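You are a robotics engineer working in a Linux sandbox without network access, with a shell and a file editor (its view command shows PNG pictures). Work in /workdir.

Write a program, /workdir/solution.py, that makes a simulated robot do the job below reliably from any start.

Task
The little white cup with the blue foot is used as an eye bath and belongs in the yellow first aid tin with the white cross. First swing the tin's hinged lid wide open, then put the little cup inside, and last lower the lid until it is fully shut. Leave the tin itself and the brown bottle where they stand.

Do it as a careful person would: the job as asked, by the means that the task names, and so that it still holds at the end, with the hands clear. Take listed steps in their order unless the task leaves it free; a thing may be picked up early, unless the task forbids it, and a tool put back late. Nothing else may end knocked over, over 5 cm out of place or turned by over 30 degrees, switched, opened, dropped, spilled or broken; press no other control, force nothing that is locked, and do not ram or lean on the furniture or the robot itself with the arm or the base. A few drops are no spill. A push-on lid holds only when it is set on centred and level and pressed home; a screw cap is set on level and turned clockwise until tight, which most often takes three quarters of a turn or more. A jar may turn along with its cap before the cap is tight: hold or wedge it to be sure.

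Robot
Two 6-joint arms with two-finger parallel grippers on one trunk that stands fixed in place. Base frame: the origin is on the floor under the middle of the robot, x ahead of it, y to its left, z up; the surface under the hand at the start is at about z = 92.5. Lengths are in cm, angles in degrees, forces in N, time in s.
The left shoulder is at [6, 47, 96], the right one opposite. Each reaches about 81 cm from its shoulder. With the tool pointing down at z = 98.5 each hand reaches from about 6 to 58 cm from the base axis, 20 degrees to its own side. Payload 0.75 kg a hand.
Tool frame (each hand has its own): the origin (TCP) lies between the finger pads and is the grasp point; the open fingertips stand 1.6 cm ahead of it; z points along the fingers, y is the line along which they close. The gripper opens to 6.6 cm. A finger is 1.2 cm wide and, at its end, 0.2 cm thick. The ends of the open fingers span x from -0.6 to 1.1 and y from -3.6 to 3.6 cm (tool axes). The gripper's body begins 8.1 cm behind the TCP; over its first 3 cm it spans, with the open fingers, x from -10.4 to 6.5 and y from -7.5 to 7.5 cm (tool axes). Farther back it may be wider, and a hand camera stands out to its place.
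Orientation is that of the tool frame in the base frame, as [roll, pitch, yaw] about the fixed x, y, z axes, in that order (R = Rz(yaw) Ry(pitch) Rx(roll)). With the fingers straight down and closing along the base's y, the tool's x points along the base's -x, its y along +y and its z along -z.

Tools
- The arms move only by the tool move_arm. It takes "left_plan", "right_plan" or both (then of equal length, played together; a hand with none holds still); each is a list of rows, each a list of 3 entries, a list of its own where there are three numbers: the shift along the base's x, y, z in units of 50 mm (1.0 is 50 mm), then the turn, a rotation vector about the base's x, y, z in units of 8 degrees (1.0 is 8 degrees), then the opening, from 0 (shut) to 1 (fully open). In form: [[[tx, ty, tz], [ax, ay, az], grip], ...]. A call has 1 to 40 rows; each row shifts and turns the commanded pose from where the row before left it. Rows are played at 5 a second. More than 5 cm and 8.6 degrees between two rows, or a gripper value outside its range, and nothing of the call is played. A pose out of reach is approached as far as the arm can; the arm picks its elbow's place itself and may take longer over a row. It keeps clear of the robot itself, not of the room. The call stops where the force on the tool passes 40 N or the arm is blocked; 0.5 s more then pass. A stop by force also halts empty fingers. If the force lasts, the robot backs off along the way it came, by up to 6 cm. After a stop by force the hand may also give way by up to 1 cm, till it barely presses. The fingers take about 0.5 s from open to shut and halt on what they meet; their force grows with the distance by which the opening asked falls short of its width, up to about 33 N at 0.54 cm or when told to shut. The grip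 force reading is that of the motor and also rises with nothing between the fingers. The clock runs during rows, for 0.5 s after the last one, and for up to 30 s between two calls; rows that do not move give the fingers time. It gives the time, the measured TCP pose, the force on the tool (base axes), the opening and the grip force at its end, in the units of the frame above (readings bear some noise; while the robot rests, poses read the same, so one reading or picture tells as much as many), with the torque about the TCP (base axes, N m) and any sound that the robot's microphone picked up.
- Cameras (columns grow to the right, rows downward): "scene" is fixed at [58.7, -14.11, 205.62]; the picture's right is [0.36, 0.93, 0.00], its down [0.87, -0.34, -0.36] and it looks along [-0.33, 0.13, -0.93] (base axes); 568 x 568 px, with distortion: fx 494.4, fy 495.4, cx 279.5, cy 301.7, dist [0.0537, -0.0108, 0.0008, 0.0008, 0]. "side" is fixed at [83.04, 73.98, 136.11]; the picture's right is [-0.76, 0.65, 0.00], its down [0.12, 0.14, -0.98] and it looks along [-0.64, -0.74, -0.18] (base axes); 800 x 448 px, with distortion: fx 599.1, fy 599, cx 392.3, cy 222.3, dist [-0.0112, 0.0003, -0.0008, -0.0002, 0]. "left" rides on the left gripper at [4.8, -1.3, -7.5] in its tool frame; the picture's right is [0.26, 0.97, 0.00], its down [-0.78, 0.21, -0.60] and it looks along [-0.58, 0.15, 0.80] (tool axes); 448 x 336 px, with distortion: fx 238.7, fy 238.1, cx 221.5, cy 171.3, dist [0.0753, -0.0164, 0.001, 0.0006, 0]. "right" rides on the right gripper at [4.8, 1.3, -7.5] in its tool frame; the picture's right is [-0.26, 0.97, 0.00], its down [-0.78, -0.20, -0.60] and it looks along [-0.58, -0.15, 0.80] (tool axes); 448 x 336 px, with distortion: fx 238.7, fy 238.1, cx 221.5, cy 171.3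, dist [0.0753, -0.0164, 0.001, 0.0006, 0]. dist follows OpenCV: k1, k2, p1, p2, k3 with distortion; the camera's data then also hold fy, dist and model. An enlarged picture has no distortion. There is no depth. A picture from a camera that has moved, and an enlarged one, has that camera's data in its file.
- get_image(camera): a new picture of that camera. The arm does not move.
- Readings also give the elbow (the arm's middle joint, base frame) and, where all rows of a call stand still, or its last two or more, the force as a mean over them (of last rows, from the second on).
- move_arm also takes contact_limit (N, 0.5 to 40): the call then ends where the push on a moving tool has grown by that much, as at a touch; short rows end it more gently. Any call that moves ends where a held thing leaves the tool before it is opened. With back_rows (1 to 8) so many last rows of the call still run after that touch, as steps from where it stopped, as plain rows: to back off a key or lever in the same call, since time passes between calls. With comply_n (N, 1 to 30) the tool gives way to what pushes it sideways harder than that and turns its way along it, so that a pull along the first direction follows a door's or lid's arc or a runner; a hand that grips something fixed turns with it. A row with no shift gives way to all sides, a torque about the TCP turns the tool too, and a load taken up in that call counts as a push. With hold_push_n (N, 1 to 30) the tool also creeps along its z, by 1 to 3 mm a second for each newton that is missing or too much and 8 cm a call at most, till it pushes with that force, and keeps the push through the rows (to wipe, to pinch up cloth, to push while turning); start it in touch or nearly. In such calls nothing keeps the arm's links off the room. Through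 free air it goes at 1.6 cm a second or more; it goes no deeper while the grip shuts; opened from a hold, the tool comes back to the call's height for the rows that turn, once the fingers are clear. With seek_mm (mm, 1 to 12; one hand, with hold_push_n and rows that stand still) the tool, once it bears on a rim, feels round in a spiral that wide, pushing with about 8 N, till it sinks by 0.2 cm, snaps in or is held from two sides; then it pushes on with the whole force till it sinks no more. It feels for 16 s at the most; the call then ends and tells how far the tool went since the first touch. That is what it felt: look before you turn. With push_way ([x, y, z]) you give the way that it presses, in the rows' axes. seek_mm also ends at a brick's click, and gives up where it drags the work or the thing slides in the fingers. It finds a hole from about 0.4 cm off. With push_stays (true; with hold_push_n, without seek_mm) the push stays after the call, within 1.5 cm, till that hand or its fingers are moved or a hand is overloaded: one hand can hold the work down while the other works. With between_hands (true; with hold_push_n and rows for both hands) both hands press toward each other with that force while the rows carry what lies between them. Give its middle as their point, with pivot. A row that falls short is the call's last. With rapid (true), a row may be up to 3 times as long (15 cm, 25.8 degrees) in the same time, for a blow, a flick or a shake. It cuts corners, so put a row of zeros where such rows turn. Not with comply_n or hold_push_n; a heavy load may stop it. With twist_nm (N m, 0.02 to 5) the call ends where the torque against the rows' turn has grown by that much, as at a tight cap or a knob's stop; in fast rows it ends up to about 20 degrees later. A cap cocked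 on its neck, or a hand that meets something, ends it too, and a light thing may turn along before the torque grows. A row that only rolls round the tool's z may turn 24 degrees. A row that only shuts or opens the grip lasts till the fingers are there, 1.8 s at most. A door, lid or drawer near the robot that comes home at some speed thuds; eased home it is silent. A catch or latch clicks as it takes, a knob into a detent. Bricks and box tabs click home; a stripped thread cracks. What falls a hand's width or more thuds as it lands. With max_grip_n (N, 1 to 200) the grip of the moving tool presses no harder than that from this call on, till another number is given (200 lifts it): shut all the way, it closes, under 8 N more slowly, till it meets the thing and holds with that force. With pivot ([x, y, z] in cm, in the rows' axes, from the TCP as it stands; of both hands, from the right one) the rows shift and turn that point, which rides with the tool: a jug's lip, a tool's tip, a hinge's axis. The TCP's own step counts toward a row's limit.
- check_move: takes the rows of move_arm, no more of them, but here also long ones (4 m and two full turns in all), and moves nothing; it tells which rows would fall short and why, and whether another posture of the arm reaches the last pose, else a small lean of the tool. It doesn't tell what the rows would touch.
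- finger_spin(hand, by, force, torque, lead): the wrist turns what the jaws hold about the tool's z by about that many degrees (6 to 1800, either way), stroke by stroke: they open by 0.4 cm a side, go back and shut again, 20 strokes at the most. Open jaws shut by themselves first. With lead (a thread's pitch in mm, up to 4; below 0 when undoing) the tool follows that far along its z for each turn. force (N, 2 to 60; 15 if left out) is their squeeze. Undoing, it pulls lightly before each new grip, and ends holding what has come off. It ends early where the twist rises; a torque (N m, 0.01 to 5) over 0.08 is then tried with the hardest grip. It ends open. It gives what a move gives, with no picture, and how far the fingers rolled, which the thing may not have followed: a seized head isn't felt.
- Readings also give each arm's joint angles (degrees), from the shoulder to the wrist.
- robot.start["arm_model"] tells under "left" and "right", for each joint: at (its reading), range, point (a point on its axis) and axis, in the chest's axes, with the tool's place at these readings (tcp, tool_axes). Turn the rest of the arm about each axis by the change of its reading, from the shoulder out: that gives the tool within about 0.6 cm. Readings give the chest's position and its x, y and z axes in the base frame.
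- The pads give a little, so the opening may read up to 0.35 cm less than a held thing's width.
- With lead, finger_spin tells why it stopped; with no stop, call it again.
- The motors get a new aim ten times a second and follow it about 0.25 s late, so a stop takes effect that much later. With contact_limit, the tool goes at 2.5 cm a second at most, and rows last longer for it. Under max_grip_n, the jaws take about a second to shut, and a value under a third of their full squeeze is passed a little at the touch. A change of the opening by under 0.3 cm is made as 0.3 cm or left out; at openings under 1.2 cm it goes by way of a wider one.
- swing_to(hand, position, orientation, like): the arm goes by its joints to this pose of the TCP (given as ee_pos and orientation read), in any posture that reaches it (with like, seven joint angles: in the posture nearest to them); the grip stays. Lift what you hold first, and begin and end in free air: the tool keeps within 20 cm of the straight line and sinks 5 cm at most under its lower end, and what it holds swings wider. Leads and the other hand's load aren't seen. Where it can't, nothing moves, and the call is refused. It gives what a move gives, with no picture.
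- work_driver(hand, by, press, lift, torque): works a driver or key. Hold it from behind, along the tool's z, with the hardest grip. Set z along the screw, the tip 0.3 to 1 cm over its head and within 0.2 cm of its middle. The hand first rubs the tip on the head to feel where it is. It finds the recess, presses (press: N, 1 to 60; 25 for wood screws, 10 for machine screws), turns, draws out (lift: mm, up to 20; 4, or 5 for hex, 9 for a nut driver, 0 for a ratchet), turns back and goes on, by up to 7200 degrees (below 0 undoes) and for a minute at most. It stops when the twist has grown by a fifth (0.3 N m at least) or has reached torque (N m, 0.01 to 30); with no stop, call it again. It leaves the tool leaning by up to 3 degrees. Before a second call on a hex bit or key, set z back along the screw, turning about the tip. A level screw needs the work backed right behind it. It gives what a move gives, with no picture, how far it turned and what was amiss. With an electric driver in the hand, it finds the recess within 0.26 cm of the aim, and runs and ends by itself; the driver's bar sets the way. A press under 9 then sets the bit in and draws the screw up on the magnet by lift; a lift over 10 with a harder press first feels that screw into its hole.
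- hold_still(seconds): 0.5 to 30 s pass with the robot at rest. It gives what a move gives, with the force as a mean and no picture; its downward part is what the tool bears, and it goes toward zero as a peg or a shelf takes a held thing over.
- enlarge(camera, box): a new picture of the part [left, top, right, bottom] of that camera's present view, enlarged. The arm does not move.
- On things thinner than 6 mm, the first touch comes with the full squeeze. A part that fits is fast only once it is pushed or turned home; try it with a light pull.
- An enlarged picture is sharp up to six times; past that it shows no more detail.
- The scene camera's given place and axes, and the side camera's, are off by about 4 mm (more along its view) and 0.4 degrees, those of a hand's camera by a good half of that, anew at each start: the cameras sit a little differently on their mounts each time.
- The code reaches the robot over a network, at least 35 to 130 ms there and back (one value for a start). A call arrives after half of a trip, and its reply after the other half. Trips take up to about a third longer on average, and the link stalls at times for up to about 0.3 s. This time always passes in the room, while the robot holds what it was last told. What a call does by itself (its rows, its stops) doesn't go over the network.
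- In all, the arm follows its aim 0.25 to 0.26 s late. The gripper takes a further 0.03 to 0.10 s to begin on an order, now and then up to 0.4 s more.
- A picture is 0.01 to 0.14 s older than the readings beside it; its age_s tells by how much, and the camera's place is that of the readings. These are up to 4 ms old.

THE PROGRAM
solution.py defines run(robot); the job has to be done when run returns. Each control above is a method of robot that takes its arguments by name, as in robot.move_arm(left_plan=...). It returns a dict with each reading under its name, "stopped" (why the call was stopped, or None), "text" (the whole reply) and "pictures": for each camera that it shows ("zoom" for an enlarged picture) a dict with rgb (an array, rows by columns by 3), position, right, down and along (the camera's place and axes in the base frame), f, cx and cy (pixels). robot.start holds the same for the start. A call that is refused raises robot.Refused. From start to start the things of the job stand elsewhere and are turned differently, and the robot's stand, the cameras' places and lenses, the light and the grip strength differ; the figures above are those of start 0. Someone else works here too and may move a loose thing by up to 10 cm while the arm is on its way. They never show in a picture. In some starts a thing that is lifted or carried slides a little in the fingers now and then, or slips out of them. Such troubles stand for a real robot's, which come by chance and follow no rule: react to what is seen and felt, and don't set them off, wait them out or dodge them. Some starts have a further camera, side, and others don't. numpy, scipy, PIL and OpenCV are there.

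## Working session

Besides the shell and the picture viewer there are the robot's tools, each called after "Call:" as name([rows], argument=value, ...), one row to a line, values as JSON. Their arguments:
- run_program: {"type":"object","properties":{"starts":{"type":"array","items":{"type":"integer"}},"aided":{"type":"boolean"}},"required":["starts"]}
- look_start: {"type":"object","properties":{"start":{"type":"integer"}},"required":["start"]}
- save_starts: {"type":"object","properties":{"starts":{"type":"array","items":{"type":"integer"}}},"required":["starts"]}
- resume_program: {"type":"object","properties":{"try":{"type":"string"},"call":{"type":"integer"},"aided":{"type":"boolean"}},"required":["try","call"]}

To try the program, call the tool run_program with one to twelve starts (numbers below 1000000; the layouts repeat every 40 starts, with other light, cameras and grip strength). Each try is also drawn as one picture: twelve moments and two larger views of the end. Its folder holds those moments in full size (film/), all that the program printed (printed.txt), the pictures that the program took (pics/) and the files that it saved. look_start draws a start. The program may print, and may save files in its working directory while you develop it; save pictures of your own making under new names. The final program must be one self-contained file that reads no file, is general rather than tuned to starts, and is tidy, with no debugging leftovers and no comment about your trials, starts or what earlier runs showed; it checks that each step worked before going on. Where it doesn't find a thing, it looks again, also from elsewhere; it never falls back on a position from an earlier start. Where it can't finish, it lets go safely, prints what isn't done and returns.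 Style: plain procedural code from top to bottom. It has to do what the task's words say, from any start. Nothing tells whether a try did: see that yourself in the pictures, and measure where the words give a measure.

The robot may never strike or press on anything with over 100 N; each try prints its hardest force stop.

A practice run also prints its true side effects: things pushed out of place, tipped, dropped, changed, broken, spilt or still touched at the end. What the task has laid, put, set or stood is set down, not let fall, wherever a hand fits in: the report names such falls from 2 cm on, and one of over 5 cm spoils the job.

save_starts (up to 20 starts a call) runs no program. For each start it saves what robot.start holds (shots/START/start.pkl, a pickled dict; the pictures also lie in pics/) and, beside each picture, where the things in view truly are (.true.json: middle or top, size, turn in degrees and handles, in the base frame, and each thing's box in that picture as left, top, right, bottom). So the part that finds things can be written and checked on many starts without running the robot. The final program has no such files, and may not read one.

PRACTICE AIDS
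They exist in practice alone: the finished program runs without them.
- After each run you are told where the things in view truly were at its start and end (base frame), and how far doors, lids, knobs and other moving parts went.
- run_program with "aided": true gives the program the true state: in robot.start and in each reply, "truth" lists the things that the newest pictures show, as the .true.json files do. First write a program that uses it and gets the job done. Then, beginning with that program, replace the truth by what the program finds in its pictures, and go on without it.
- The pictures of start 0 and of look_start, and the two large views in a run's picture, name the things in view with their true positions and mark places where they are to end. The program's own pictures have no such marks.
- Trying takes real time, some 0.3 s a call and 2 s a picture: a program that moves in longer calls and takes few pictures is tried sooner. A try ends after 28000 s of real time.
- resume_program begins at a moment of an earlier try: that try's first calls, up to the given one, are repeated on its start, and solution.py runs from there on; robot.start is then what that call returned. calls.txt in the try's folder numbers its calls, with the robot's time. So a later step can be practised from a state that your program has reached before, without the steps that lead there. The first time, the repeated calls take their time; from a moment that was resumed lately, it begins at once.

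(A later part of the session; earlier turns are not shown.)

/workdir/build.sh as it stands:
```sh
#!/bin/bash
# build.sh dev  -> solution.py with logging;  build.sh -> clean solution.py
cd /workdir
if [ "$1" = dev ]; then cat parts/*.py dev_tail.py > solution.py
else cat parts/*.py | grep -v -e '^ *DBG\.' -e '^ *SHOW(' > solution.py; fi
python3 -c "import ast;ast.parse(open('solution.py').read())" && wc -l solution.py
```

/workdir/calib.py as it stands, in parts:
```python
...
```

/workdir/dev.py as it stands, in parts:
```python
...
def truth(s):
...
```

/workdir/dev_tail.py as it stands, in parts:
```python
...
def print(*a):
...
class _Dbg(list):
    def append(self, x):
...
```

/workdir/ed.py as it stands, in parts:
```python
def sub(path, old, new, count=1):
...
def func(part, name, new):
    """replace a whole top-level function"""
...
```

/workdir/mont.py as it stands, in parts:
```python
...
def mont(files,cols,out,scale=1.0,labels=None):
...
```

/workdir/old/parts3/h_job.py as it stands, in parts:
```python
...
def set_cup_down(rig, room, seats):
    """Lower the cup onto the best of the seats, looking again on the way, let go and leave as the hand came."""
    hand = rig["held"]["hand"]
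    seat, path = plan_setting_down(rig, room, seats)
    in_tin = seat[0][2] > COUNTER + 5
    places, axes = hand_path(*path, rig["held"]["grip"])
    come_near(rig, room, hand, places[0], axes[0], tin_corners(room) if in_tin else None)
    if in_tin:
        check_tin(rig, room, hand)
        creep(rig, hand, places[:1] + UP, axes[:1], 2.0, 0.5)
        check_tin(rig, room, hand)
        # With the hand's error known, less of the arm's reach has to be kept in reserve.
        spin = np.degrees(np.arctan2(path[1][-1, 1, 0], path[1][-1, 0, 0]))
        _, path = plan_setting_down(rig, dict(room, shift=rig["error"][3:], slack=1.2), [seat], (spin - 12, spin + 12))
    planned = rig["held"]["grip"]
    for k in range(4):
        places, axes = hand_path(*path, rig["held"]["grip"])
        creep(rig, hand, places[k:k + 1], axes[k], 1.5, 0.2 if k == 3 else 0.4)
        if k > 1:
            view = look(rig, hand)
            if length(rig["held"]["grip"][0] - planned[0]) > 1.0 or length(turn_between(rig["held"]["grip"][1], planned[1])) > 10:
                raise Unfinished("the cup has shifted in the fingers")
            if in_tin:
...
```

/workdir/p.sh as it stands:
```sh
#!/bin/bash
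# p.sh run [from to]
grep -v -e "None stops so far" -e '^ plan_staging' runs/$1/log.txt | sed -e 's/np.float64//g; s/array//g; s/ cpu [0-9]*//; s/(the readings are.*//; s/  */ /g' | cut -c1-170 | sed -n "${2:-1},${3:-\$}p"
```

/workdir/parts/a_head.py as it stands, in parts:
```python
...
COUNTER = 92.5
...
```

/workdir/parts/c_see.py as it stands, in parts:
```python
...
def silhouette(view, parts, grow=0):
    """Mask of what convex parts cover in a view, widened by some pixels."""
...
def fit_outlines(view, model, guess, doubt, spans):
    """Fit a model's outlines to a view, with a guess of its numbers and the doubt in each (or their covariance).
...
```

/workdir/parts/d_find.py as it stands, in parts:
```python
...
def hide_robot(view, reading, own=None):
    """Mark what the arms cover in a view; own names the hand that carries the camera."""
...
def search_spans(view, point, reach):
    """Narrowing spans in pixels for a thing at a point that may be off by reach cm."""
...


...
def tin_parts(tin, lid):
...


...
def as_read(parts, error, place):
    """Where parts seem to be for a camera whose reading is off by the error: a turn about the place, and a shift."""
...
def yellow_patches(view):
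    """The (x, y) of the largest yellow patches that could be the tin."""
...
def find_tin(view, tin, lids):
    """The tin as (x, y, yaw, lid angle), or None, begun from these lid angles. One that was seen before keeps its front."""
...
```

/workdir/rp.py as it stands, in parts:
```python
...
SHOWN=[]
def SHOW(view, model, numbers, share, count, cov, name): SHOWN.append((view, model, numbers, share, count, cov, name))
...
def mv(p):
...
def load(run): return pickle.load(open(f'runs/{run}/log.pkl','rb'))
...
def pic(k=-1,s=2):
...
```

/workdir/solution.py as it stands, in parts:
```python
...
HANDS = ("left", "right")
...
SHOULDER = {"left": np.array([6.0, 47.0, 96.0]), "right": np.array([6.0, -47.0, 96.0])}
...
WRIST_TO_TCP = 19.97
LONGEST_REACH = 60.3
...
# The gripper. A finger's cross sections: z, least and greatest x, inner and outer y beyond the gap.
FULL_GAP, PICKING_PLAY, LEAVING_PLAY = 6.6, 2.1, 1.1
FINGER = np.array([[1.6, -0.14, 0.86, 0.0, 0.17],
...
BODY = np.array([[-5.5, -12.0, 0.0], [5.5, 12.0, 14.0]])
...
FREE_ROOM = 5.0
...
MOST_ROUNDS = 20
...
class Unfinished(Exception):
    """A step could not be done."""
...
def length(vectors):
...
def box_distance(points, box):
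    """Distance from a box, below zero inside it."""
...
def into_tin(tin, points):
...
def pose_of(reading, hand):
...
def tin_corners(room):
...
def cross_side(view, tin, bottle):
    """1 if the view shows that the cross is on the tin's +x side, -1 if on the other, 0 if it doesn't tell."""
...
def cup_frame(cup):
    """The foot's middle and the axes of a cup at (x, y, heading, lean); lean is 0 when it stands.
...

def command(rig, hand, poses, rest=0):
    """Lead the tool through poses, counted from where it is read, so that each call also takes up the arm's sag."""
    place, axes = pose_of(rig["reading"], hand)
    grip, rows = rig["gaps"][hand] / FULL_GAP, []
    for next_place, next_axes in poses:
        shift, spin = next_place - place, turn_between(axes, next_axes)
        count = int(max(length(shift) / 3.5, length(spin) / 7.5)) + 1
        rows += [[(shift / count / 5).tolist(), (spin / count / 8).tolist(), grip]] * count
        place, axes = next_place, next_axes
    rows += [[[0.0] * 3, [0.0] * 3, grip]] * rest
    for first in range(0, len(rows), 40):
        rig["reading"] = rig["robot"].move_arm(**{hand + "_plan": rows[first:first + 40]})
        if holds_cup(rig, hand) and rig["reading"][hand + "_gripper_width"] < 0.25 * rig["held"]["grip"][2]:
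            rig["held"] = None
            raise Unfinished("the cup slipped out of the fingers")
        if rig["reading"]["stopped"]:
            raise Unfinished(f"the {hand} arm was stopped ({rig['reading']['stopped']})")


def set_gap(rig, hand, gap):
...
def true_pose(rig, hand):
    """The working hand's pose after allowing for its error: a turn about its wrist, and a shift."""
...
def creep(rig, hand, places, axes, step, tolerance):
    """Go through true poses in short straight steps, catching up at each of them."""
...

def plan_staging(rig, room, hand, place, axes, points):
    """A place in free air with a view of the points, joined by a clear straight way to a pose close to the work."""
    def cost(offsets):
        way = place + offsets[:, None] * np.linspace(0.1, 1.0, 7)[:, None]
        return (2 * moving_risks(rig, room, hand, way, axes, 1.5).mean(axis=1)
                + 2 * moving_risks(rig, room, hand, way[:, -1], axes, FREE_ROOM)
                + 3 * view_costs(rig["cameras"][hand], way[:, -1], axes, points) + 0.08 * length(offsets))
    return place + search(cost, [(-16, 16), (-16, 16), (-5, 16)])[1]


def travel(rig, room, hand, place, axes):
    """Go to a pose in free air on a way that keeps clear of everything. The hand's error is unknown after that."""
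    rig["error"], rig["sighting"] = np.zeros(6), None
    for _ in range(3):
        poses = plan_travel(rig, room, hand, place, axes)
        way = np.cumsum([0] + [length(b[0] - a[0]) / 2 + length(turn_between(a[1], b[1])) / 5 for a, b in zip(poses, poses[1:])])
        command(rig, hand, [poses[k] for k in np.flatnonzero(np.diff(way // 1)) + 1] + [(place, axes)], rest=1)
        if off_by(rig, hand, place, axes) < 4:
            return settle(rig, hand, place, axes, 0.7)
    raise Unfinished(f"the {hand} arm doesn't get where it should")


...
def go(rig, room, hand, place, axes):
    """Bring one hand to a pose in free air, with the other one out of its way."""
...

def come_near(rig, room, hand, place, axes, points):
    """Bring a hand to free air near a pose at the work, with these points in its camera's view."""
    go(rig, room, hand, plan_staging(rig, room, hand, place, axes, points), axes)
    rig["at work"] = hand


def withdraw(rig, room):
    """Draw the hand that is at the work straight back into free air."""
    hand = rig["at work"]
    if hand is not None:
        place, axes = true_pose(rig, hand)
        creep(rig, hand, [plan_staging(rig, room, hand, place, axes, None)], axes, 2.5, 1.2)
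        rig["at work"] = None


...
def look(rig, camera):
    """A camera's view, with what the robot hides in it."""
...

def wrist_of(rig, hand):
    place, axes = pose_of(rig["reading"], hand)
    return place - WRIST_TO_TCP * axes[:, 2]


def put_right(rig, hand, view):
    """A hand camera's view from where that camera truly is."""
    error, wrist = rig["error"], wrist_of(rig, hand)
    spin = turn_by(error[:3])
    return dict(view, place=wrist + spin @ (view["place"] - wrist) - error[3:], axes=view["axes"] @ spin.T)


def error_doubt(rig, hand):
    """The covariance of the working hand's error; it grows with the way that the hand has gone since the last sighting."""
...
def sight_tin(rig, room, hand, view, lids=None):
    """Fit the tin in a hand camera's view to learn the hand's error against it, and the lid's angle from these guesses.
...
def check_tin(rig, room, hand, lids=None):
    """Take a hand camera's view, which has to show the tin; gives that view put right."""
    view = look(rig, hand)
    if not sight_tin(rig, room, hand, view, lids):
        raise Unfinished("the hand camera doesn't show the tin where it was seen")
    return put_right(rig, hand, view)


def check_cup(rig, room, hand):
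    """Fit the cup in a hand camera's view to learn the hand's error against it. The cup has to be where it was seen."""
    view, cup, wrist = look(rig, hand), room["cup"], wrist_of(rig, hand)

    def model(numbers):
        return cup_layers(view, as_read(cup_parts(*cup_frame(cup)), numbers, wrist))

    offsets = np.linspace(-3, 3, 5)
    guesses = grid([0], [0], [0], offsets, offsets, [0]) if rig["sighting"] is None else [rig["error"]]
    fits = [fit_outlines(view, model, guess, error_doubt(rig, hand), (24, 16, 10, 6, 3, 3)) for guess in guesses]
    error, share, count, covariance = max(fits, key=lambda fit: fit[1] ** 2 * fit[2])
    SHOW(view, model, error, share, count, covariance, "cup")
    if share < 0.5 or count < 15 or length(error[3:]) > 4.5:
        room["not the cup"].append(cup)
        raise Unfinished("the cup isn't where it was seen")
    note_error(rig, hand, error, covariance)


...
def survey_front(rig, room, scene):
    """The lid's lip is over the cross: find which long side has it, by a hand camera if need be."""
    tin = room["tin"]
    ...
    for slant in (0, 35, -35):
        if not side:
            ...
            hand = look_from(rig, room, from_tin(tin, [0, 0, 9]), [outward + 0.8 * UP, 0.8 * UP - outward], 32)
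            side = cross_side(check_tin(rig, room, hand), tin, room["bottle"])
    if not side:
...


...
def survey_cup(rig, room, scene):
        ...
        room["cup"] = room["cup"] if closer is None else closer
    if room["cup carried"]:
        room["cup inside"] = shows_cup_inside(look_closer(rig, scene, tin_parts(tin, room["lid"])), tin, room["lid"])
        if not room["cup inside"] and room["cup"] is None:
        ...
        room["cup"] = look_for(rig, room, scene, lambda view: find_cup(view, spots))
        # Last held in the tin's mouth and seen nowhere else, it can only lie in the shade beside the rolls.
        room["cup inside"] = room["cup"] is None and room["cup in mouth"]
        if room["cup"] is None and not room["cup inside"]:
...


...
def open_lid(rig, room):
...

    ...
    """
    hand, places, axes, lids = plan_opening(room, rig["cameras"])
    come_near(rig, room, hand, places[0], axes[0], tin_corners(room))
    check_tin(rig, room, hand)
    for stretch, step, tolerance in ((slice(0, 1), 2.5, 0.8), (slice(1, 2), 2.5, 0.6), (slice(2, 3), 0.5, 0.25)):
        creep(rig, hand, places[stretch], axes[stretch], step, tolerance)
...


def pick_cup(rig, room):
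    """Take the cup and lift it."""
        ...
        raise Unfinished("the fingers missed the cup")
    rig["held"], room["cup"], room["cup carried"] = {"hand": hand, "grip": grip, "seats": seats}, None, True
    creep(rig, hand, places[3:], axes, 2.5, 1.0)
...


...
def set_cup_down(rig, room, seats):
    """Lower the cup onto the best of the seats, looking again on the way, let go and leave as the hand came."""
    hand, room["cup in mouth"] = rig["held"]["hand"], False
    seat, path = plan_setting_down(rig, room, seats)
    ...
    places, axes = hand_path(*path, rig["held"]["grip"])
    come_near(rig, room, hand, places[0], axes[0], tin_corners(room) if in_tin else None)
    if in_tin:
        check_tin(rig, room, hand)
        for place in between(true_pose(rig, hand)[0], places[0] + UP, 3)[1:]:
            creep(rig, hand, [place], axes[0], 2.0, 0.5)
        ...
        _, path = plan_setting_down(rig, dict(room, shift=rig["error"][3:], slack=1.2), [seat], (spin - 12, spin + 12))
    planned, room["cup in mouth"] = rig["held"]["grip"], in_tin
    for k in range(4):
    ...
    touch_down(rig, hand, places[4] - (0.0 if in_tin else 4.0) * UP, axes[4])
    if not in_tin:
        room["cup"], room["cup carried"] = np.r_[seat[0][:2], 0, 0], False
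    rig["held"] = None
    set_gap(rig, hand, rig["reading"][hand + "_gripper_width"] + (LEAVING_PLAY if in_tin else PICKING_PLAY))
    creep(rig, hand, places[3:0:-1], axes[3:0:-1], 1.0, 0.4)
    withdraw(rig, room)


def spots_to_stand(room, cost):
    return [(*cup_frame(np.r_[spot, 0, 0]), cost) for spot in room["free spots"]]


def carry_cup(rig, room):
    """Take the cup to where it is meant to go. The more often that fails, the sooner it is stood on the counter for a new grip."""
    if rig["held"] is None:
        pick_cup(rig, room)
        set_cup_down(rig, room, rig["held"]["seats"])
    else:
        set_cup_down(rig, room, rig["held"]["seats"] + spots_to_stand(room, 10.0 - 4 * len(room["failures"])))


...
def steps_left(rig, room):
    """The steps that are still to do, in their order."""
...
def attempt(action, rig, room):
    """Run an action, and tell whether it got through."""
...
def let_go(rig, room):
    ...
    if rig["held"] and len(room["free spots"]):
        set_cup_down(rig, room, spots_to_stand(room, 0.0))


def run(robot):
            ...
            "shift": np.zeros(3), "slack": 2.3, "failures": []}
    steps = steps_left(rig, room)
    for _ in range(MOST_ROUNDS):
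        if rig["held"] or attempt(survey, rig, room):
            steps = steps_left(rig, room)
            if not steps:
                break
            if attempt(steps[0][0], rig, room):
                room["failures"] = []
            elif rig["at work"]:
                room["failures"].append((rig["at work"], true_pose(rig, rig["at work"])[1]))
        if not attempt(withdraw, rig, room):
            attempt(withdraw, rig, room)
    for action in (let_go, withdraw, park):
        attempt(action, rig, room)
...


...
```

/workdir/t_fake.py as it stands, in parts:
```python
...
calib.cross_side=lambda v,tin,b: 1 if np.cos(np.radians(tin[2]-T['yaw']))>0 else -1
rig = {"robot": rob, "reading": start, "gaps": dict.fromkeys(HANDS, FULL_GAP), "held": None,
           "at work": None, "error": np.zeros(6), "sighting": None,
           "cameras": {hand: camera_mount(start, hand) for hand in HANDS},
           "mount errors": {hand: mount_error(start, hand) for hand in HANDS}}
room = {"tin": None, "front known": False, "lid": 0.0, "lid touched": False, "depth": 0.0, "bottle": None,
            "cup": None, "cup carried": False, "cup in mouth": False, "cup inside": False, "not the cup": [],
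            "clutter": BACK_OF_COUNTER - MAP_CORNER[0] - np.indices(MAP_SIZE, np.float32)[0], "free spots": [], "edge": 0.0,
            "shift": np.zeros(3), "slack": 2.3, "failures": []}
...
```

View /workdir/v/m.png

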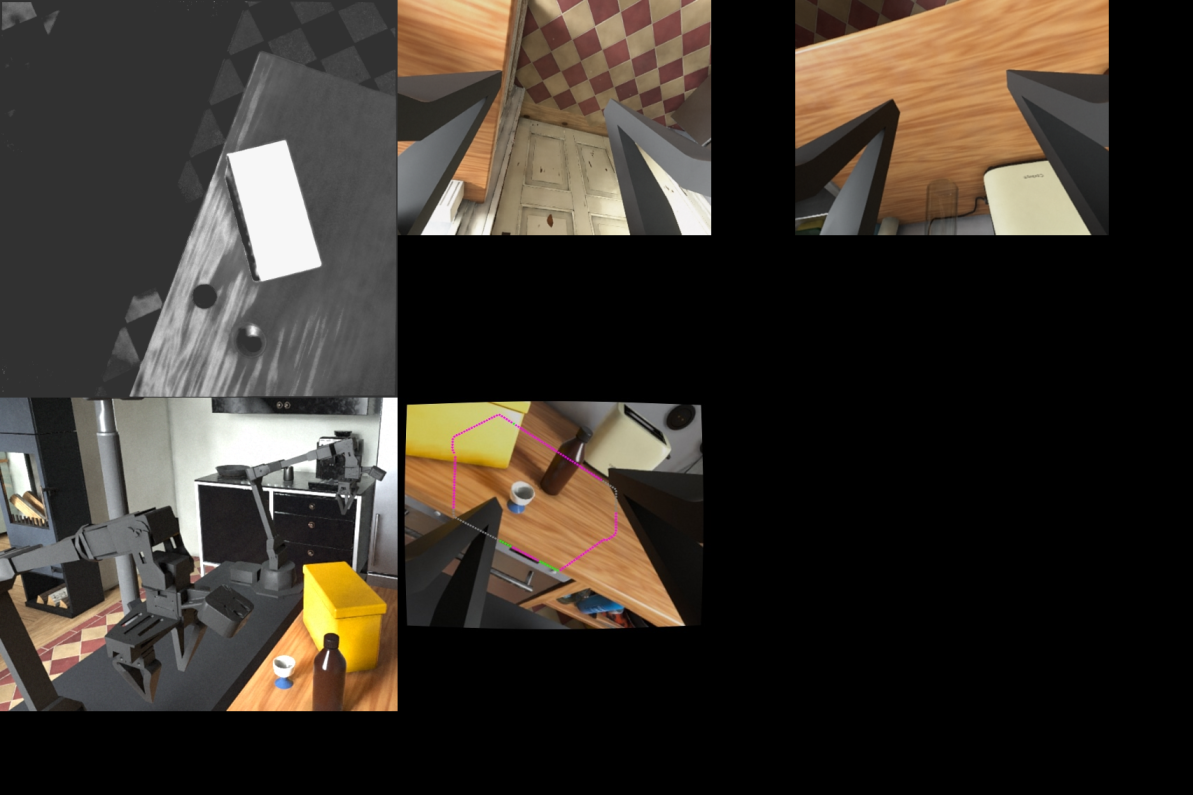

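```bash
cd /workdir && export OMP_NUM_THREADS=1; python3 - <<'EOF'
import pickle,numpy as np
np.set_printoptions(suppress=True,precision=2,linewidth=200)
L=pickle.load(open('runs/020_start138/log.pkl','rb'))
for kw,r in L['moves']:
    if 296<=r['call']<=332:
        (k,rows),=kw.items();h=k[:-5]
        lid=[t['now'] for t in r['truth'] if 'lid' in t['name']]
        print(r['call'],(np.sum([x[0] for x in rows],axis=0)*5),np.array(r[h+'_ee_pos']),np.round(r[h+'_force']),lid)
EOF
grep -h -A0 "heights" runs/020_*/log.txt | cut -c1-150; ./p.sh 020_start138 | tail -32 | grep -v TRUE
```

```text
296 [ 0.39 -0.74  0.08] [ 47.4   11.96 116.89] [-13.  10. -10.] [76.4]
297 [ 0.32 -0.74 -0.01] [ 47.65  11.17 116.73] [-12.  12.  -9.] [71.2]
298 [ 0.38 -0.7   0.15] [ 48.13  10.59 116.94] [-12.  11. -10.] [67.4]
299 [ 0.27 -0.8  -0.15] [ 48.46   9.71 116.81] [-14.  13. -10.] [62.0]
300 [ 0.2  -0.73 -0.17] [ 48.71   9.06 116.62] [-12.  14. -11.] [57.6]
301 [ 0.28 -0.75 -0.24] [ 48.96   8.27 116.41] [-13.  13. -10.] [52.7]
302 [ 0.31 -0.71 -0.28] [ 49.24   7.52 116.09] [-13.  15. -12.] [47.7]
303 [ 0.3  -0.64 -0.35] [ 49.54   6.79 115.71] [-14.  15. -10.] [42.7]
304 [ 0.29 -0.56 -0.33] [ 49.77   6.26 115.29] [-15.  16. -11.] [38.3]
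305 [ 0.28 -0.6  -0.44] [ 50.16   5.6  114.89] [-16.  15. -12.] [33.0]
306 [ 0.17 -0.55 -0.49] [ 50.35   5.01 114.37] [-16.  18. -12.] [27.6]
307 [ 0.21 -0.48 -0.57] [ 50.63   4.42 113.78] [-14.  15. -10.] [22.2]
308 [ 0.13 -0.38 -0.55] [ 50.55   4.04 113.12] [-16.  18. -12.] [17.3]
309 [ 0.28 -0.4  -0.61] [ 50.67   3.65 112.62] [-17.  17. -12.] [13.2]
310 [ 0.43 -0.42 -0.73] [ 51.05   3.21 111.94] [-20.  18. -12.] [7.8]
311 [ 0.    0.   -0.24] [ 51.12   3.12 111.79] [-10.  10.  -3.] [6.7]
312 [-0.07  0.09 -0.24] [ 51.19   3.07 111.25] [ 2. -2.  5.] [3.0]
313 [-0.14  0.14 -0.24] [ 51.23   3.07 110.79] [ 16. -16.  13.] [-0.0]
314 [-0.18  0.14 -0.24] [ 51.11   3.2  110.79] [ 16. -18.  15.] [-0.0]
315 [-0.06  0.01 -0.24] [ 51.01   3.29 110.79] [ 16. -16.  16.] [-0.0]
316 [ 0.04 -0.08 -0.24] [ 50.89   3.46 110.77] [ 5. -6.  8.] [-0.0]
317 [ 0.16 -0.25 -0.24] [ 50.9    3.45 110.77] [-16.  16.  -5.] [-0.0]
318 [ 0.15 -0.24 -0.24] [ 51.06   3.22 110.78] [-8.  7.  2.] [-0.0]
319 [-0.01 -0.01 -0.24] [ 51.08   3.2  110.77] [-12.  14.  -0.] [-0.0]
320 [-0.03  0.01 -0.24] [ 51.17   3.09 110.75] [ 6. -5. 13.] [-0.0]
321 [0.  0.  0.9] [ 51.06   3.14 110.8 ] [-16.  17.  -9.] [-0.0]
322 [-0.37  0.2   1.55] [ 50.74   3.35 111.83] [-17.  19. -13.] [-0.0]
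323 [-0.42  0.18  2.07] [ 50.49   3.54 113.67] [-17.  17. -13.] [-0.0]
324 [-0.67  0.7   0.96] [ 50.36   3.67 113.38] [ 20. -19.  11.] [-0.0]
325 [-0.54  0.57  1.25] [ 49.9    4.15 114.15] [ 14. -12.   3.] [-0.0]
326 [-0.75  0.78  1.44] [ 49.09   4.94 115.94] [ 21. -20.  14.] [-0.0]
327 [-19.03  42.02  -0.11] [ 29.02  47.29 118.45] [-11.  -2. -14.] [-0.0]
328 [ 1.04 -0.33 -2.62] [ 30.63  47.07 115.47] [12.  2. 11.] [-0.0]
329 [-0.57 -0.11  0.36] [ 30.23  46.97 115.75] [12.  2.  9.] [-0.0]
330 [0. 0. 0.] [ 30.16  46.97 115.76] [11.  1. 10.] [-0.0]
332 [12.94 38.12 -3.48] [ 42.83  -8.99 112.11] [-12. -12.  -8.] [-0.0]
    heights [1.56 1.6  1.62 1.44 1.29 0.98 0.75 0.57 0.37 0.  ]
--
    heights [6.   5.82 5.53 5.44 5.19 5.17 5.13 5.11 4.97 4.97 4.96 4.96]
--
    heights [ 1.38  1.58  2.15  2.1   1.88  1.23 -0.05]
--
    heights [6.   6.06 5.91 5.44 5.11 4.99 4.98 4.99 4.98 4.98 4.97 4.97]
--
    heights [ 1.07  1.12  1.24  1.32  1.91  1.6   0.98 -0.46]
--
    heights [6.   6.03 5.59 5.12 4.89 4.87 4.88 4.88 4.88 4.89 4.89]
--
    heights [ 1.05  0.28 -0.5 ]
--
    heights [6.   6.02 5.87 5.34 4.77 4.7  4.71 4.7  4.69 4.69 4.69 4.68]
--
    heights [ 1.4   1.35  1.29  0.54 -0.17]
--
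    heights [6.   5.97 5.77 5.3  4.57 4.55 4.54 4.56 4.57 4.57 4.57 4.57]
--
    heights [ 1.66  1.57  1.82  2.14  2.15  2.06  1.71  1.28  0.89 -0.19]
--
    heights [6.   5.7  5.42 5.22 5.18 5.11 5.14 5.12 5.08 4.92 4.79 4.77 4.75 4.74 4.75 4.74 4.76]
--
    heights [1.41 1.36 1.4  1.32 1.14 1.01 0.79 0.35 0.23 0.02]
--
    heights [6.   6.04 6.04 5.64 5.1  4.6  4.58 4.59 4.6  4.61 4.6  4.6  4.6 ]
--
    heights [1.54 1.57 2.03 2.2  2.14 1.93 1.74 1.09 0.03]
--
    heights [6.   5.94 5.85 5.38 5.2  5.22 5.25 5.25 5.27 5.22 5.23]
--
    heights [5.4  5.12 4.8  4.59 4.39 4.14 3.79 3.76 3.76 3.76 3.75 3.75 3.76 3.76]
--
    heights [ 1.38  0.68 -0.65]
--
    heights [6.   5.85 5.31 4.85 4.85 4.85 4.83 4.83 4.84 4.83 4.81]
--
    heights [5.52 5.15 4.83 4.58 4.31 4.   3.57 3.56 3.55 3.54 3.54 3.51 3.44 3.41]
--
    heights [1.36 1.1  1.05 1.01 0.86 0.73 0.63 0.35 0.34 0.21 0.08]
--
    heights [6.   5.78 5.34 4.92 4.88 4.85 4.84 4.84 4.85 4.85 4.85]
 plan_shutting t=396.2 #277 +0 cost 0.6 ('left', (0.6078125419472485), ([ -5.45, -40.79, 30.36, 216.73, 47.2 ]))
 travel t=410.7 #279 +2 left off 0.18 at [ 41.24 18.24 122.93] hpr(-41,30,-143)
 FIT 38 tin [ 2.98 -0.5 -0.79 0.38 0.89 -0.19 98.17] share 0.97 155/160 sd [0.4 0.3 0.2 0.1 0.3 0.2 0.8] #280
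 set_gap t=412.6 #281 +1 0.0
 creep t=415.0 #284 +3 off 0.29 at [ 41.99 18.48 118.97] hpr(-41,30,-143)
 FIT 39 tin [ 2.95 -0.5 -1.22 0.53 0.89 -0.22 97.69] share 0.99 133/134 sd [0.5 0.2 0.2 0.1 0.2 0.2 0.6] #285
 NOTE 439.6 None heard: thud #313
 heights [6. 5.85 5.31 4.85 4.85 4.85 4.83 4.83 4.84 4.83 4.81]
 creep t=451.7 #323 +2 off 0.29 at [ 49.72 3.16 113.75] hpr(-41,47,-143)
 creep t=455.2 #326 +3 off 0.36 at [ 48.55 4.57 115.43] hpr(-41,47,-143)
shut_lid t=455.2 #326 +47 
 travel t=464.6 #329 +3 left off 0.21 at [ 30.06 46.96 115.83] hpr(162,90,162)
 set_gap t=466.4 #330 +1 6.59
 FIT 40 find [ 54.88 7.09 293.59 -9.66 -0.01 -0. -0. ] share 0.69 153/221 sd [0.2 0.2 0.3 2.4 0.1 0.1 0.1] #331
 plan_look t=466.4 #331 +0 cost 0.0 right [ 42.99 -8.87 112.61] hpr(60,45,-0)
 travel t=475.8 #333 +2 right off 0.12 at [ 42.99 -8.87 112.61] hpr(60,45,-0)
 FIT 41 tin [-0.97 -3.11 2.86 1.45 -0.08 -0.36 -1.94] share 0.89 80/91 51/56 sd [0.6 0.5 0.4 0.3 0.3 0.4 1.9] #334
survey t=475.8 #334 +6 tin [ 54.88 7.09 293.59] lid 0.0 cup None inside True bottle [ 62.79 -25.67] spots 109 edge 26.0
 travel t=485.2 #336 +2 right off 0.40 at [ 30.06 -47.02 115.81] hpr(-166,90,-166)
The cup is in the tin and the lid is shut.
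END t=485.2 calls 336
```

```bash
cd /workdir && export OMP_NUM_THREADS=1; mkdir -p old/parts4 && cp parts/*.py old/parts4/ && cat ed.py && cat > e1.py <<'EOF'
from ed import *
func("d","find_tin",'''def find_tin(view, tin, lids):
    """The tin as (x, y, yaw, lid angle), or None, begun from these lid angles. One that was seen before keeps its front."""
    def model(numbers):
        parts = as_read(tin_parts(numbers[:3], numbers[3]), np.r_[numbers[4:], 0, 0, 0], view["place"])
        return [(parts, view["yellow"], view["hidden"])]

    def merit(fit):
        # Wood in glaring light turns yellowish too, but less so.
        inside = (silhouette(view, model(fit[0])[0][0]) > 0) & (view["hidden"] == 0)
        return fit[1] ** 2 * fit[2] * (np.sum(view["yellow"][inside] > 0.6) / max(inside.sum(), 1) + 0.05)

    yaws = np.arange(0, 360, 30) if tin is None else tin[2] + np.array([-25, 0, 25])
    guesses = [] if tin is None else [(tin, 2.5)]
    guesses += [(np.r_[middle, yaw], 6.0) for middle in yellow_patches(view) for yaw in yaws]
    fits = [fit_outlines(view, model, np.r_[guess, lid, 0, 0, 0], [5, 5, 25, 8 if len(lids) > 1 else 0.01] + 3 * [view["doubt"]],
                         search_spans(view, np.r_[guess[:2], COUNTER + 12], reach)) for guess, reach in guesses for lid in lids]
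    numbers, share, count, _ = max(fits, key=merit, default=(None, 0, 0, None))
    SHOW(view, model, numbers, share, count, _, "find")
    return np.r_[numbers[:3], np.clip(numbers[3], 0, 100)] if share > 0.45 and count > 30 else None
''')
EOF
python3 e1.py; cat > t14.py <<'EOF'
from rp import *
ims=[]
for s in (133,4,57,218):
    d=pickle.load(open(f'shots/{s}/start.pkl','rb'));v=mv(d['pictures']['scene']);hide_robot(v,d)
    r=find_tin(v,None,(0,)); t=dev.truth(s); print(r,t['tin'],t['yaw'],SHOWN[-1][3:5]); ims.append(pic(-1,1))
mont(ims,4,'v/m.png',0.7)
EOF
python3 t14.py
```

```text
def sub(path, old, new, count=1):
    path = path if "/" in path or path.endswith(".py") else [p for p in __import__("glob").glob("/workdir/parts/*.py") if p.split("/")[-1].startswith(path)][0]
    s = open(path).read(); assert s.count(old) >= 1, (path, old); open(path, "w").write(s.replace(old, new, count))
def func(part, name, new):
    """replace a whole top-level function"""
    import glob, re
    path = [p for p in glob.glob("/workdir/parts/*.py") if p.split("/")[-1].startswith(part)][0]
    s = open(path).read(); i = s.index(f"def {name}(")
    m = re.search(r"\n\n\n(?=\S)", s[i:]); j = i + m.start() if m else len(s.rstrip("\n"))
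    if new.strip(): s = s[:i] + new.strip("\n") + s[j:]
    else: s = s[:i] + s[j + 3:]
    open(path, "w").write(s)
[40.    3.35 34.53  0.  ] [39.6  4.1 92.5] 34.831722926750345 (np.float64(0.691358024691358), np.int64(112))
[ 40.71   5.43 299.05   0.  ] [41.6  5.6 92.5] -59.10338305888017 (np.float64(0.6726190476190477), np.int64(113))
[ 43.52  -3.65 162.41   0.  ] [42.8 -3.3 92.5] -17.90093602574544 (np.float64(0.6415094339622641), np.int64(136))
[ 56.57   7.59 295.85   0.  ] [56.6  6.8 92.5] -64.1615921590809 (np.float64(0.6356589147286822), np.int64(82))
```

View /workdir/v/m.png

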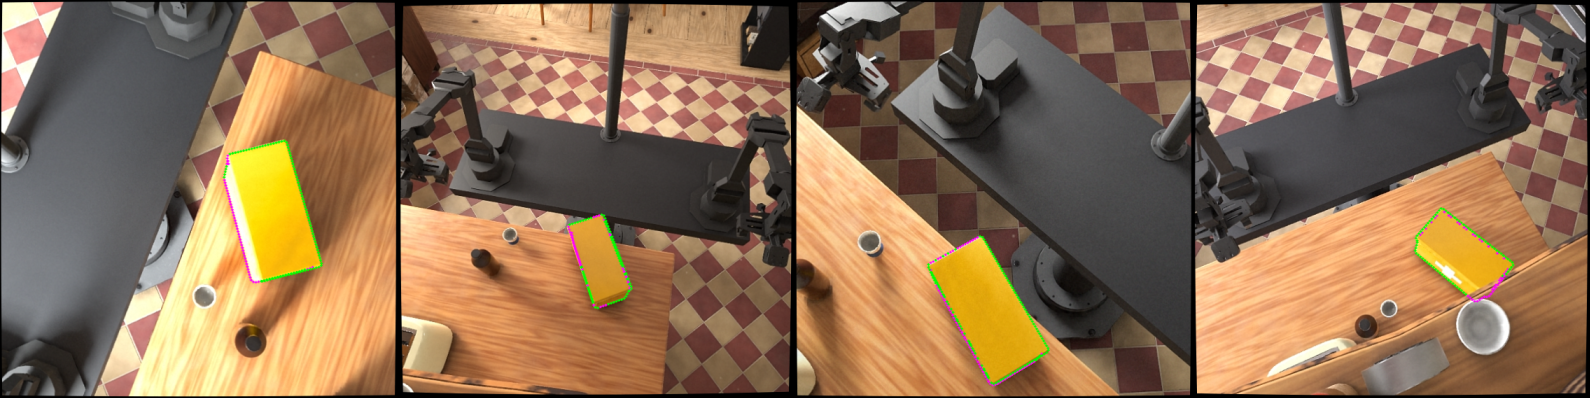

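```bash
cd /workdir && export OMP_NUM_THREADS=1; cat > e1.py <<'EOF'
from ed import *
sub("d",'(np.sum(view["yellow"][inside] > 0.6) / max(inside.sum(), 1) + 0.05)','np.clip(np.sum(view["yellow"][inside] > 0.6) / max(inside.sum(), 1), 0.03, 0.5)')
# slips and friction stops
sub("a","FULL_GAP, PICKING_PLAY, LEAVING_PLAY = 6.6, 2.1, 1.1","FULL_GAP, EMPTY_GAP, PICKING_PLAY, LEAVING_PLAY = 6.6, 0.06, 2.1, 1.1")
sub("g",'''def wrist_of(rig, hand):
    place, axes = pose_of(rig["reading"], hand)
    return place - WRIST_TO_TCP * axes[:, 2]


''','')
sub("f",'''def command(rig, hand, poses, rest=0):''','''def wrist_of(rig, hand):
    place, axes = pose_of(rig["reading"], hand)
    return place - WRIST_TO_TCP * axes[:, 2]


def stopped_by_friction(rig, hand):
    """Near full stretch the joints' friction alone reads as a large force along the arm."""
    arm = wrist_of(rig, hand) - SHOULDER[hand]
    across = length(np.cross(rig["reading"][hand + "_force"], arm)) / length(arm)
    return "force" in rig["reading"]["stopped"] and length(arm) > LONGEST_REACH - 4 and across < 14


def command(rig, hand, poses, rest=0):''')
sub("f",'''rig["reading"][hand + "_gripper_width"] < 0.25 * rig["held"]["grip"][2]:''','''rig["reading"][hand + "_gripper_width"] < EMPTY_GAP:''')
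sub("f",'''        if rig["reading"]["stopped"]:
            raise''','''        if rig["reading"]["stopped"]:
            if stopped_by_friction(rig, hand):
                return
            raise''')
# second look from farther off
sub("f",'''def plan_staging(rig, room, hand, place, axes, points):''','''def plan_staging(rig, room, hand, place, axes, points, wanted=FREE_ROOM):''')
sub("f",'''way[:, -1], axes, FREE_ROOM)''','''way[:, -1], axes, wanted)''')
sub("f",'''def come_near(rig, room, hand, place, axes, points):''','''def come_near(rig, room, hand, place, axes, points, wanted=FREE_ROOM):''')
sub("f",'''plan_staging(rig, room, hand, place, axes, points), axes)''','''plan_staging(rig, room, hand, place, axes, points, wanted), axes)''')
sub("g",'''def check_cup(''','''def come_to_tin(rig, room, hand, place, axes):
    """Bring a hand to free air near a pose at the tin and learn its error there, or else from farther off."""
    for wanted in (FREE_ROOM, 2.5 * FREE_ROOM):
        come_near(rig, room, hand, place, axes, tin_corners(room), wanted)
        if sight_tin(rig, room, hand, look(rig, hand)):
            return
    raise Unfinished("the hand camera doesn't show the tin where it was seen")


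def check_cup(''')
sub("h",'''    come_near(rig, room, hand, places[0], axes[0], tin_corners(room))
    check_tin(rig, room, hand)
''','''    come_to_tin(rig, room, hand, places[0], axes[0])
''',2)
sub("h",'''    come_near(rig, room, hand, places[0], axes[0], tin_corners(room) if in_tin else None)
    if in_tin:
        check_tin(rig, room, hand)
''','''    if not in_tin:
        come_near(rig, room, hand, places[0], axes[0], None)
    else:
        come_to_tin(rig, room, hand, places[0], axes[0])
''')
sub("g",'''            side = cross_side(check_tin(rig, room, hand), tin, room["bottle"])''','''            view = look(rig, hand)
            side = sight_tin(rig, room, hand, view) and cross_side(put_right(rig, hand, view), tin, room["bottle"])''')
func("h","spots_to_stand",'''def spots_to_stand(rig, room):
    """Seats on the counter for the cup in the hand; the nearer, the better."""
    place = pose_of(rig["reading"], rig["held"]["hand"])[0]
    return [(*cup_frame(np.r_[spot, 0, 0]), 0.05 * length(spot - place[:2])) for spot in room["free spots"]]
''')
func("h","carry_cup",'''def carry_cup(rig, room):
    """Take the cup to where it is meant to go. Where that fails twice, it is stood on the counter for a new grip."""
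    if rig["held"] is None:
        pick_cup(rig, room)
    held = rig["held"]
    held["tries"] += 1
    set_cup_down(rig, room, spots_to_stand(rig, room) if held["tries"] > 2 and len(room["free spots"]) else held["seats"])
''')
sub("h",'''"grip": grip, "seats": seats}''','''"grip": grip, "seats": seats, "tries": 0}''')
sub("h",'''spots_to_stand(room, 0.0)''','''spots_to_stand(rig, room)''')
sub("h",'''    steps = steps_left(rig, room)
    for _ in range(MOST_ROUNDS):
        if rig["held"] or attempt(survey, rig, room):
            steps = steps_left(rig, room)
            if not steps:
                break
            if attempt(steps[0][0], rig, room):
                room["failures"] = []
            elif rig["at work"]:
                room["failures"].append((rig["at work"], true_pose(rig, rig["at work"])[1]))
        if not attempt(withdraw, rig, room):
            attempt(withdraw, rig, room)
''','''    steps = steps_left(rig, room)
    for _ in range(MOST_ROUNDS):
        if not (rig["held"] or attempt(survey, rig, room, 3)):
            break
        steps = steps_left(rig, room)
        if not steps:
            break
        if attempt(steps[0][0], rig, room):
            room["failures"] = []
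        elif rig["at work"]:
            room["failures"].append((rig["at work"], true_pose(rig, rig["at work"])[1]))
            attempt(withdraw, rig, room, 3)
''')
func("h","attempt",'''def attempt(action, rig, room, tries=1):
    """Run an action, again if need be, and tell whether it got through."""
    for _ in range(tries):
        try:
            action(rig, room)
            return True
        except (Unfinished, rig["robot"].Refused) as trouble:
            print("Trouble:", trouble)
    return False
''')
EOF
python3 e1.py; grep -n "check_tin" parts/*.py; ./build.sh; python3 t_names.py solution.py | grep -v "unused local"
```

```text
parts/g_look.py:137:def check_tin(rig, room, hand, lids=None):
parts/g_look.py:218:        check_tin(rig, room, hand, sorted({0.0, 12.0, seen, room["lid"]}))
parts/g_look.py:235:            room["cup inside"] = shows_cup_inside(check_tin(rig, room, hand), tin, room["lid"])
1585 solution.py
unused globals {'run', 'ROLL_RADIUS', 'turned_shape'}
```

```bash
cd /workdir && export OMP_NUM_THREADS=1; cat > e1.py <<'EOF'
from ed import *
sub("f",'''            rig["held"] = None
            raise''','''            rig["held"], rig["cup left at"] = None, pose_of(rig["reading"], hand)[0]
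            raise''')
sub("f",'''    rig["error"], rig["sighting"] = np.zeros(6), None
''','''    rig["hand"], rig["error"], rig["sighting"] = hand, np.zeros(6), None
''')
sub("f",'''    rig["at work"] = hand
''','''    rig["at work"] = True
''')
func("f","withdraw",'''def withdraw(rig, room):
    """Draw a hand that is at the work straight back into free air."""
    if rig["at work"]:
        place, axes = true_pose(rig, rig["hand"])
        creep(rig, rig["hand"], [plan_staging(rig, room, rig["hand"], place, axes, None)], axes, 2.5, 1.2)
        rig["at work"] = False
''')
sub("g",'''    if room["cup carried"]:
''','''    from_mouth = np.inf if rig["cup left at"] is None else box_distance(into_tin(tin, rig["cup left at"])[:2], BODY[:, :2])
    if from_mouth < 15:
''')
sub("g",'''        # Last held in the tin's mouth and seen nowhere else, it can only lie in the shade beside the rolls.
        room["cup inside"] = room["cup"] is None and room["cup in mouth"]''','''        # Last held over the tin's mouth and seen nowhere else, it can only lie in the shade beside the rolls.
        room["cup inside"] = room["cup"] is None and from_mouth < 1''')
sub("h",'''    rig["held"], room["cup"], room["cup carried"] = {"hand": hand, "grip": grip, "seats": seats, "tries": 0}, None, True''',
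'''    rig["held"], room["cup"] = {"hand": hand, "grip": grip, "seats": seats, "tries": 0}, None''')
sub("h",'''    hand, room["cup in mouth"] = rig["held"]["hand"], False''','''    hand = rig["held"]["hand"]''')
sub("h",'''    planned, room["cup in mouth"] = rig["held"]["grip"], in_tin''','''    planned = rig["held"]["grip"]''')
sub("h",'''    if not in_tin:
        room["cup"], room["cup carried"] = np.r_[seat[0][:2], 0, 0], False
    rig["held"] = None
''','''    rig["held"] = None
    rig["cup left at"], room["cup"] = (seat[0], None) if in_tin else (None, np.r_[seat[0][:2], 0, 0])
''')
func("h","attempt",'''def attempt(action, rig, room, tries=1):
    """Run an action, again if need be, and tell whether it got through. Later plans shun the way the hand was turned at a failure."""
    for _ in range(tries):
        try:
            action(rig, room)
            return True
        except (Unfinished, rig["robot"].Refused) as trouble:
            print("Trouble:", trouble)
            room["failures"].append((rig["hand"], true_pose(rig, rig["hand"])[1]))
    return False
''')
sub("h",'''        elif rig["at work"]:
            room["failures"].append((rig["at work"], true_pose(rig, rig["at work"])[1]))
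            attempt(withdraw, rig, room, 3)
''','''        attempt(withdraw, rig, room, 3)
''')
sub("h",'''"held": None,
           "at work": None,''','''"held": None, "cup left at": None,
           "hand": HANDS[0], "at work": False,''')
sub("h",'''"cup": None, "cup carried": False, "cup in mouth": False, "cup inside"''','''"cup": None, "cup inside"''')
sub("t_fake.py",'''"held": None,
           "at work": None,''','''"held": None, "cup left at": None,
           "hand": HANDS[0], "at work": False,''')
EOF
python3 e1.py; grep -n "cup carried\|in mouth\|at work" parts/*.py; ./build.sh; python3 t_names.py solution.py | grep -v "unused local"; (python3 t_fake.py 133 | tail -3) & python3 t_fake.py 26 | tail -6; wait; python3 t_all.py | awk '$0!~/^[0-9]+ \[ *[01]\.[0-9]* +[01]\.[0-9]* +[01]\.[0-9]* +(-1\.|[01]\.)/'
```

```text
parts/f_move.py:188:    rig["at work"] = True
parts/f_move.py:193:    if rig["at work"]:
parts/f_move.py:196:        rig["at work"] = False
parts/h_job.py:154:           "hand": HANDS[0], "at work": False, "error": np.zeros(6), "sighting": None,
1583 solution.py
unused globals {'turned_shape', 'run', 'ROLL_RADIUS'}
[ 45.86  11.7  248.25] [ 33.89 -27.72   3.19   0.  ] [ 35.3 -26.9  95.1] 29.0 57 1.9666798114776611
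open 43 10.51662015914917 98.0
pick 62 47.543621301651
put 108 57.40362334251404 min x [ 35.02 -25.88  93.38]
shut 169 64.19597029685974
done 172
put 102 76.31283378601074 min x [ 26.65 -16.52 106.24]
shut 166 83.38524413108826
done 170
19 [0.81 0.53 1.08  inf] 0.72 (np.float64(31.0), 22)
42 [0.69 0.55 1.05  inf] 0.7 (np.float64(32.0), 38)
n 80 median [0.71 0.25 0.62 0.44]
```

```bash
cd /workdir && ./build.sh dev
```

```text
1712 solution.py
```

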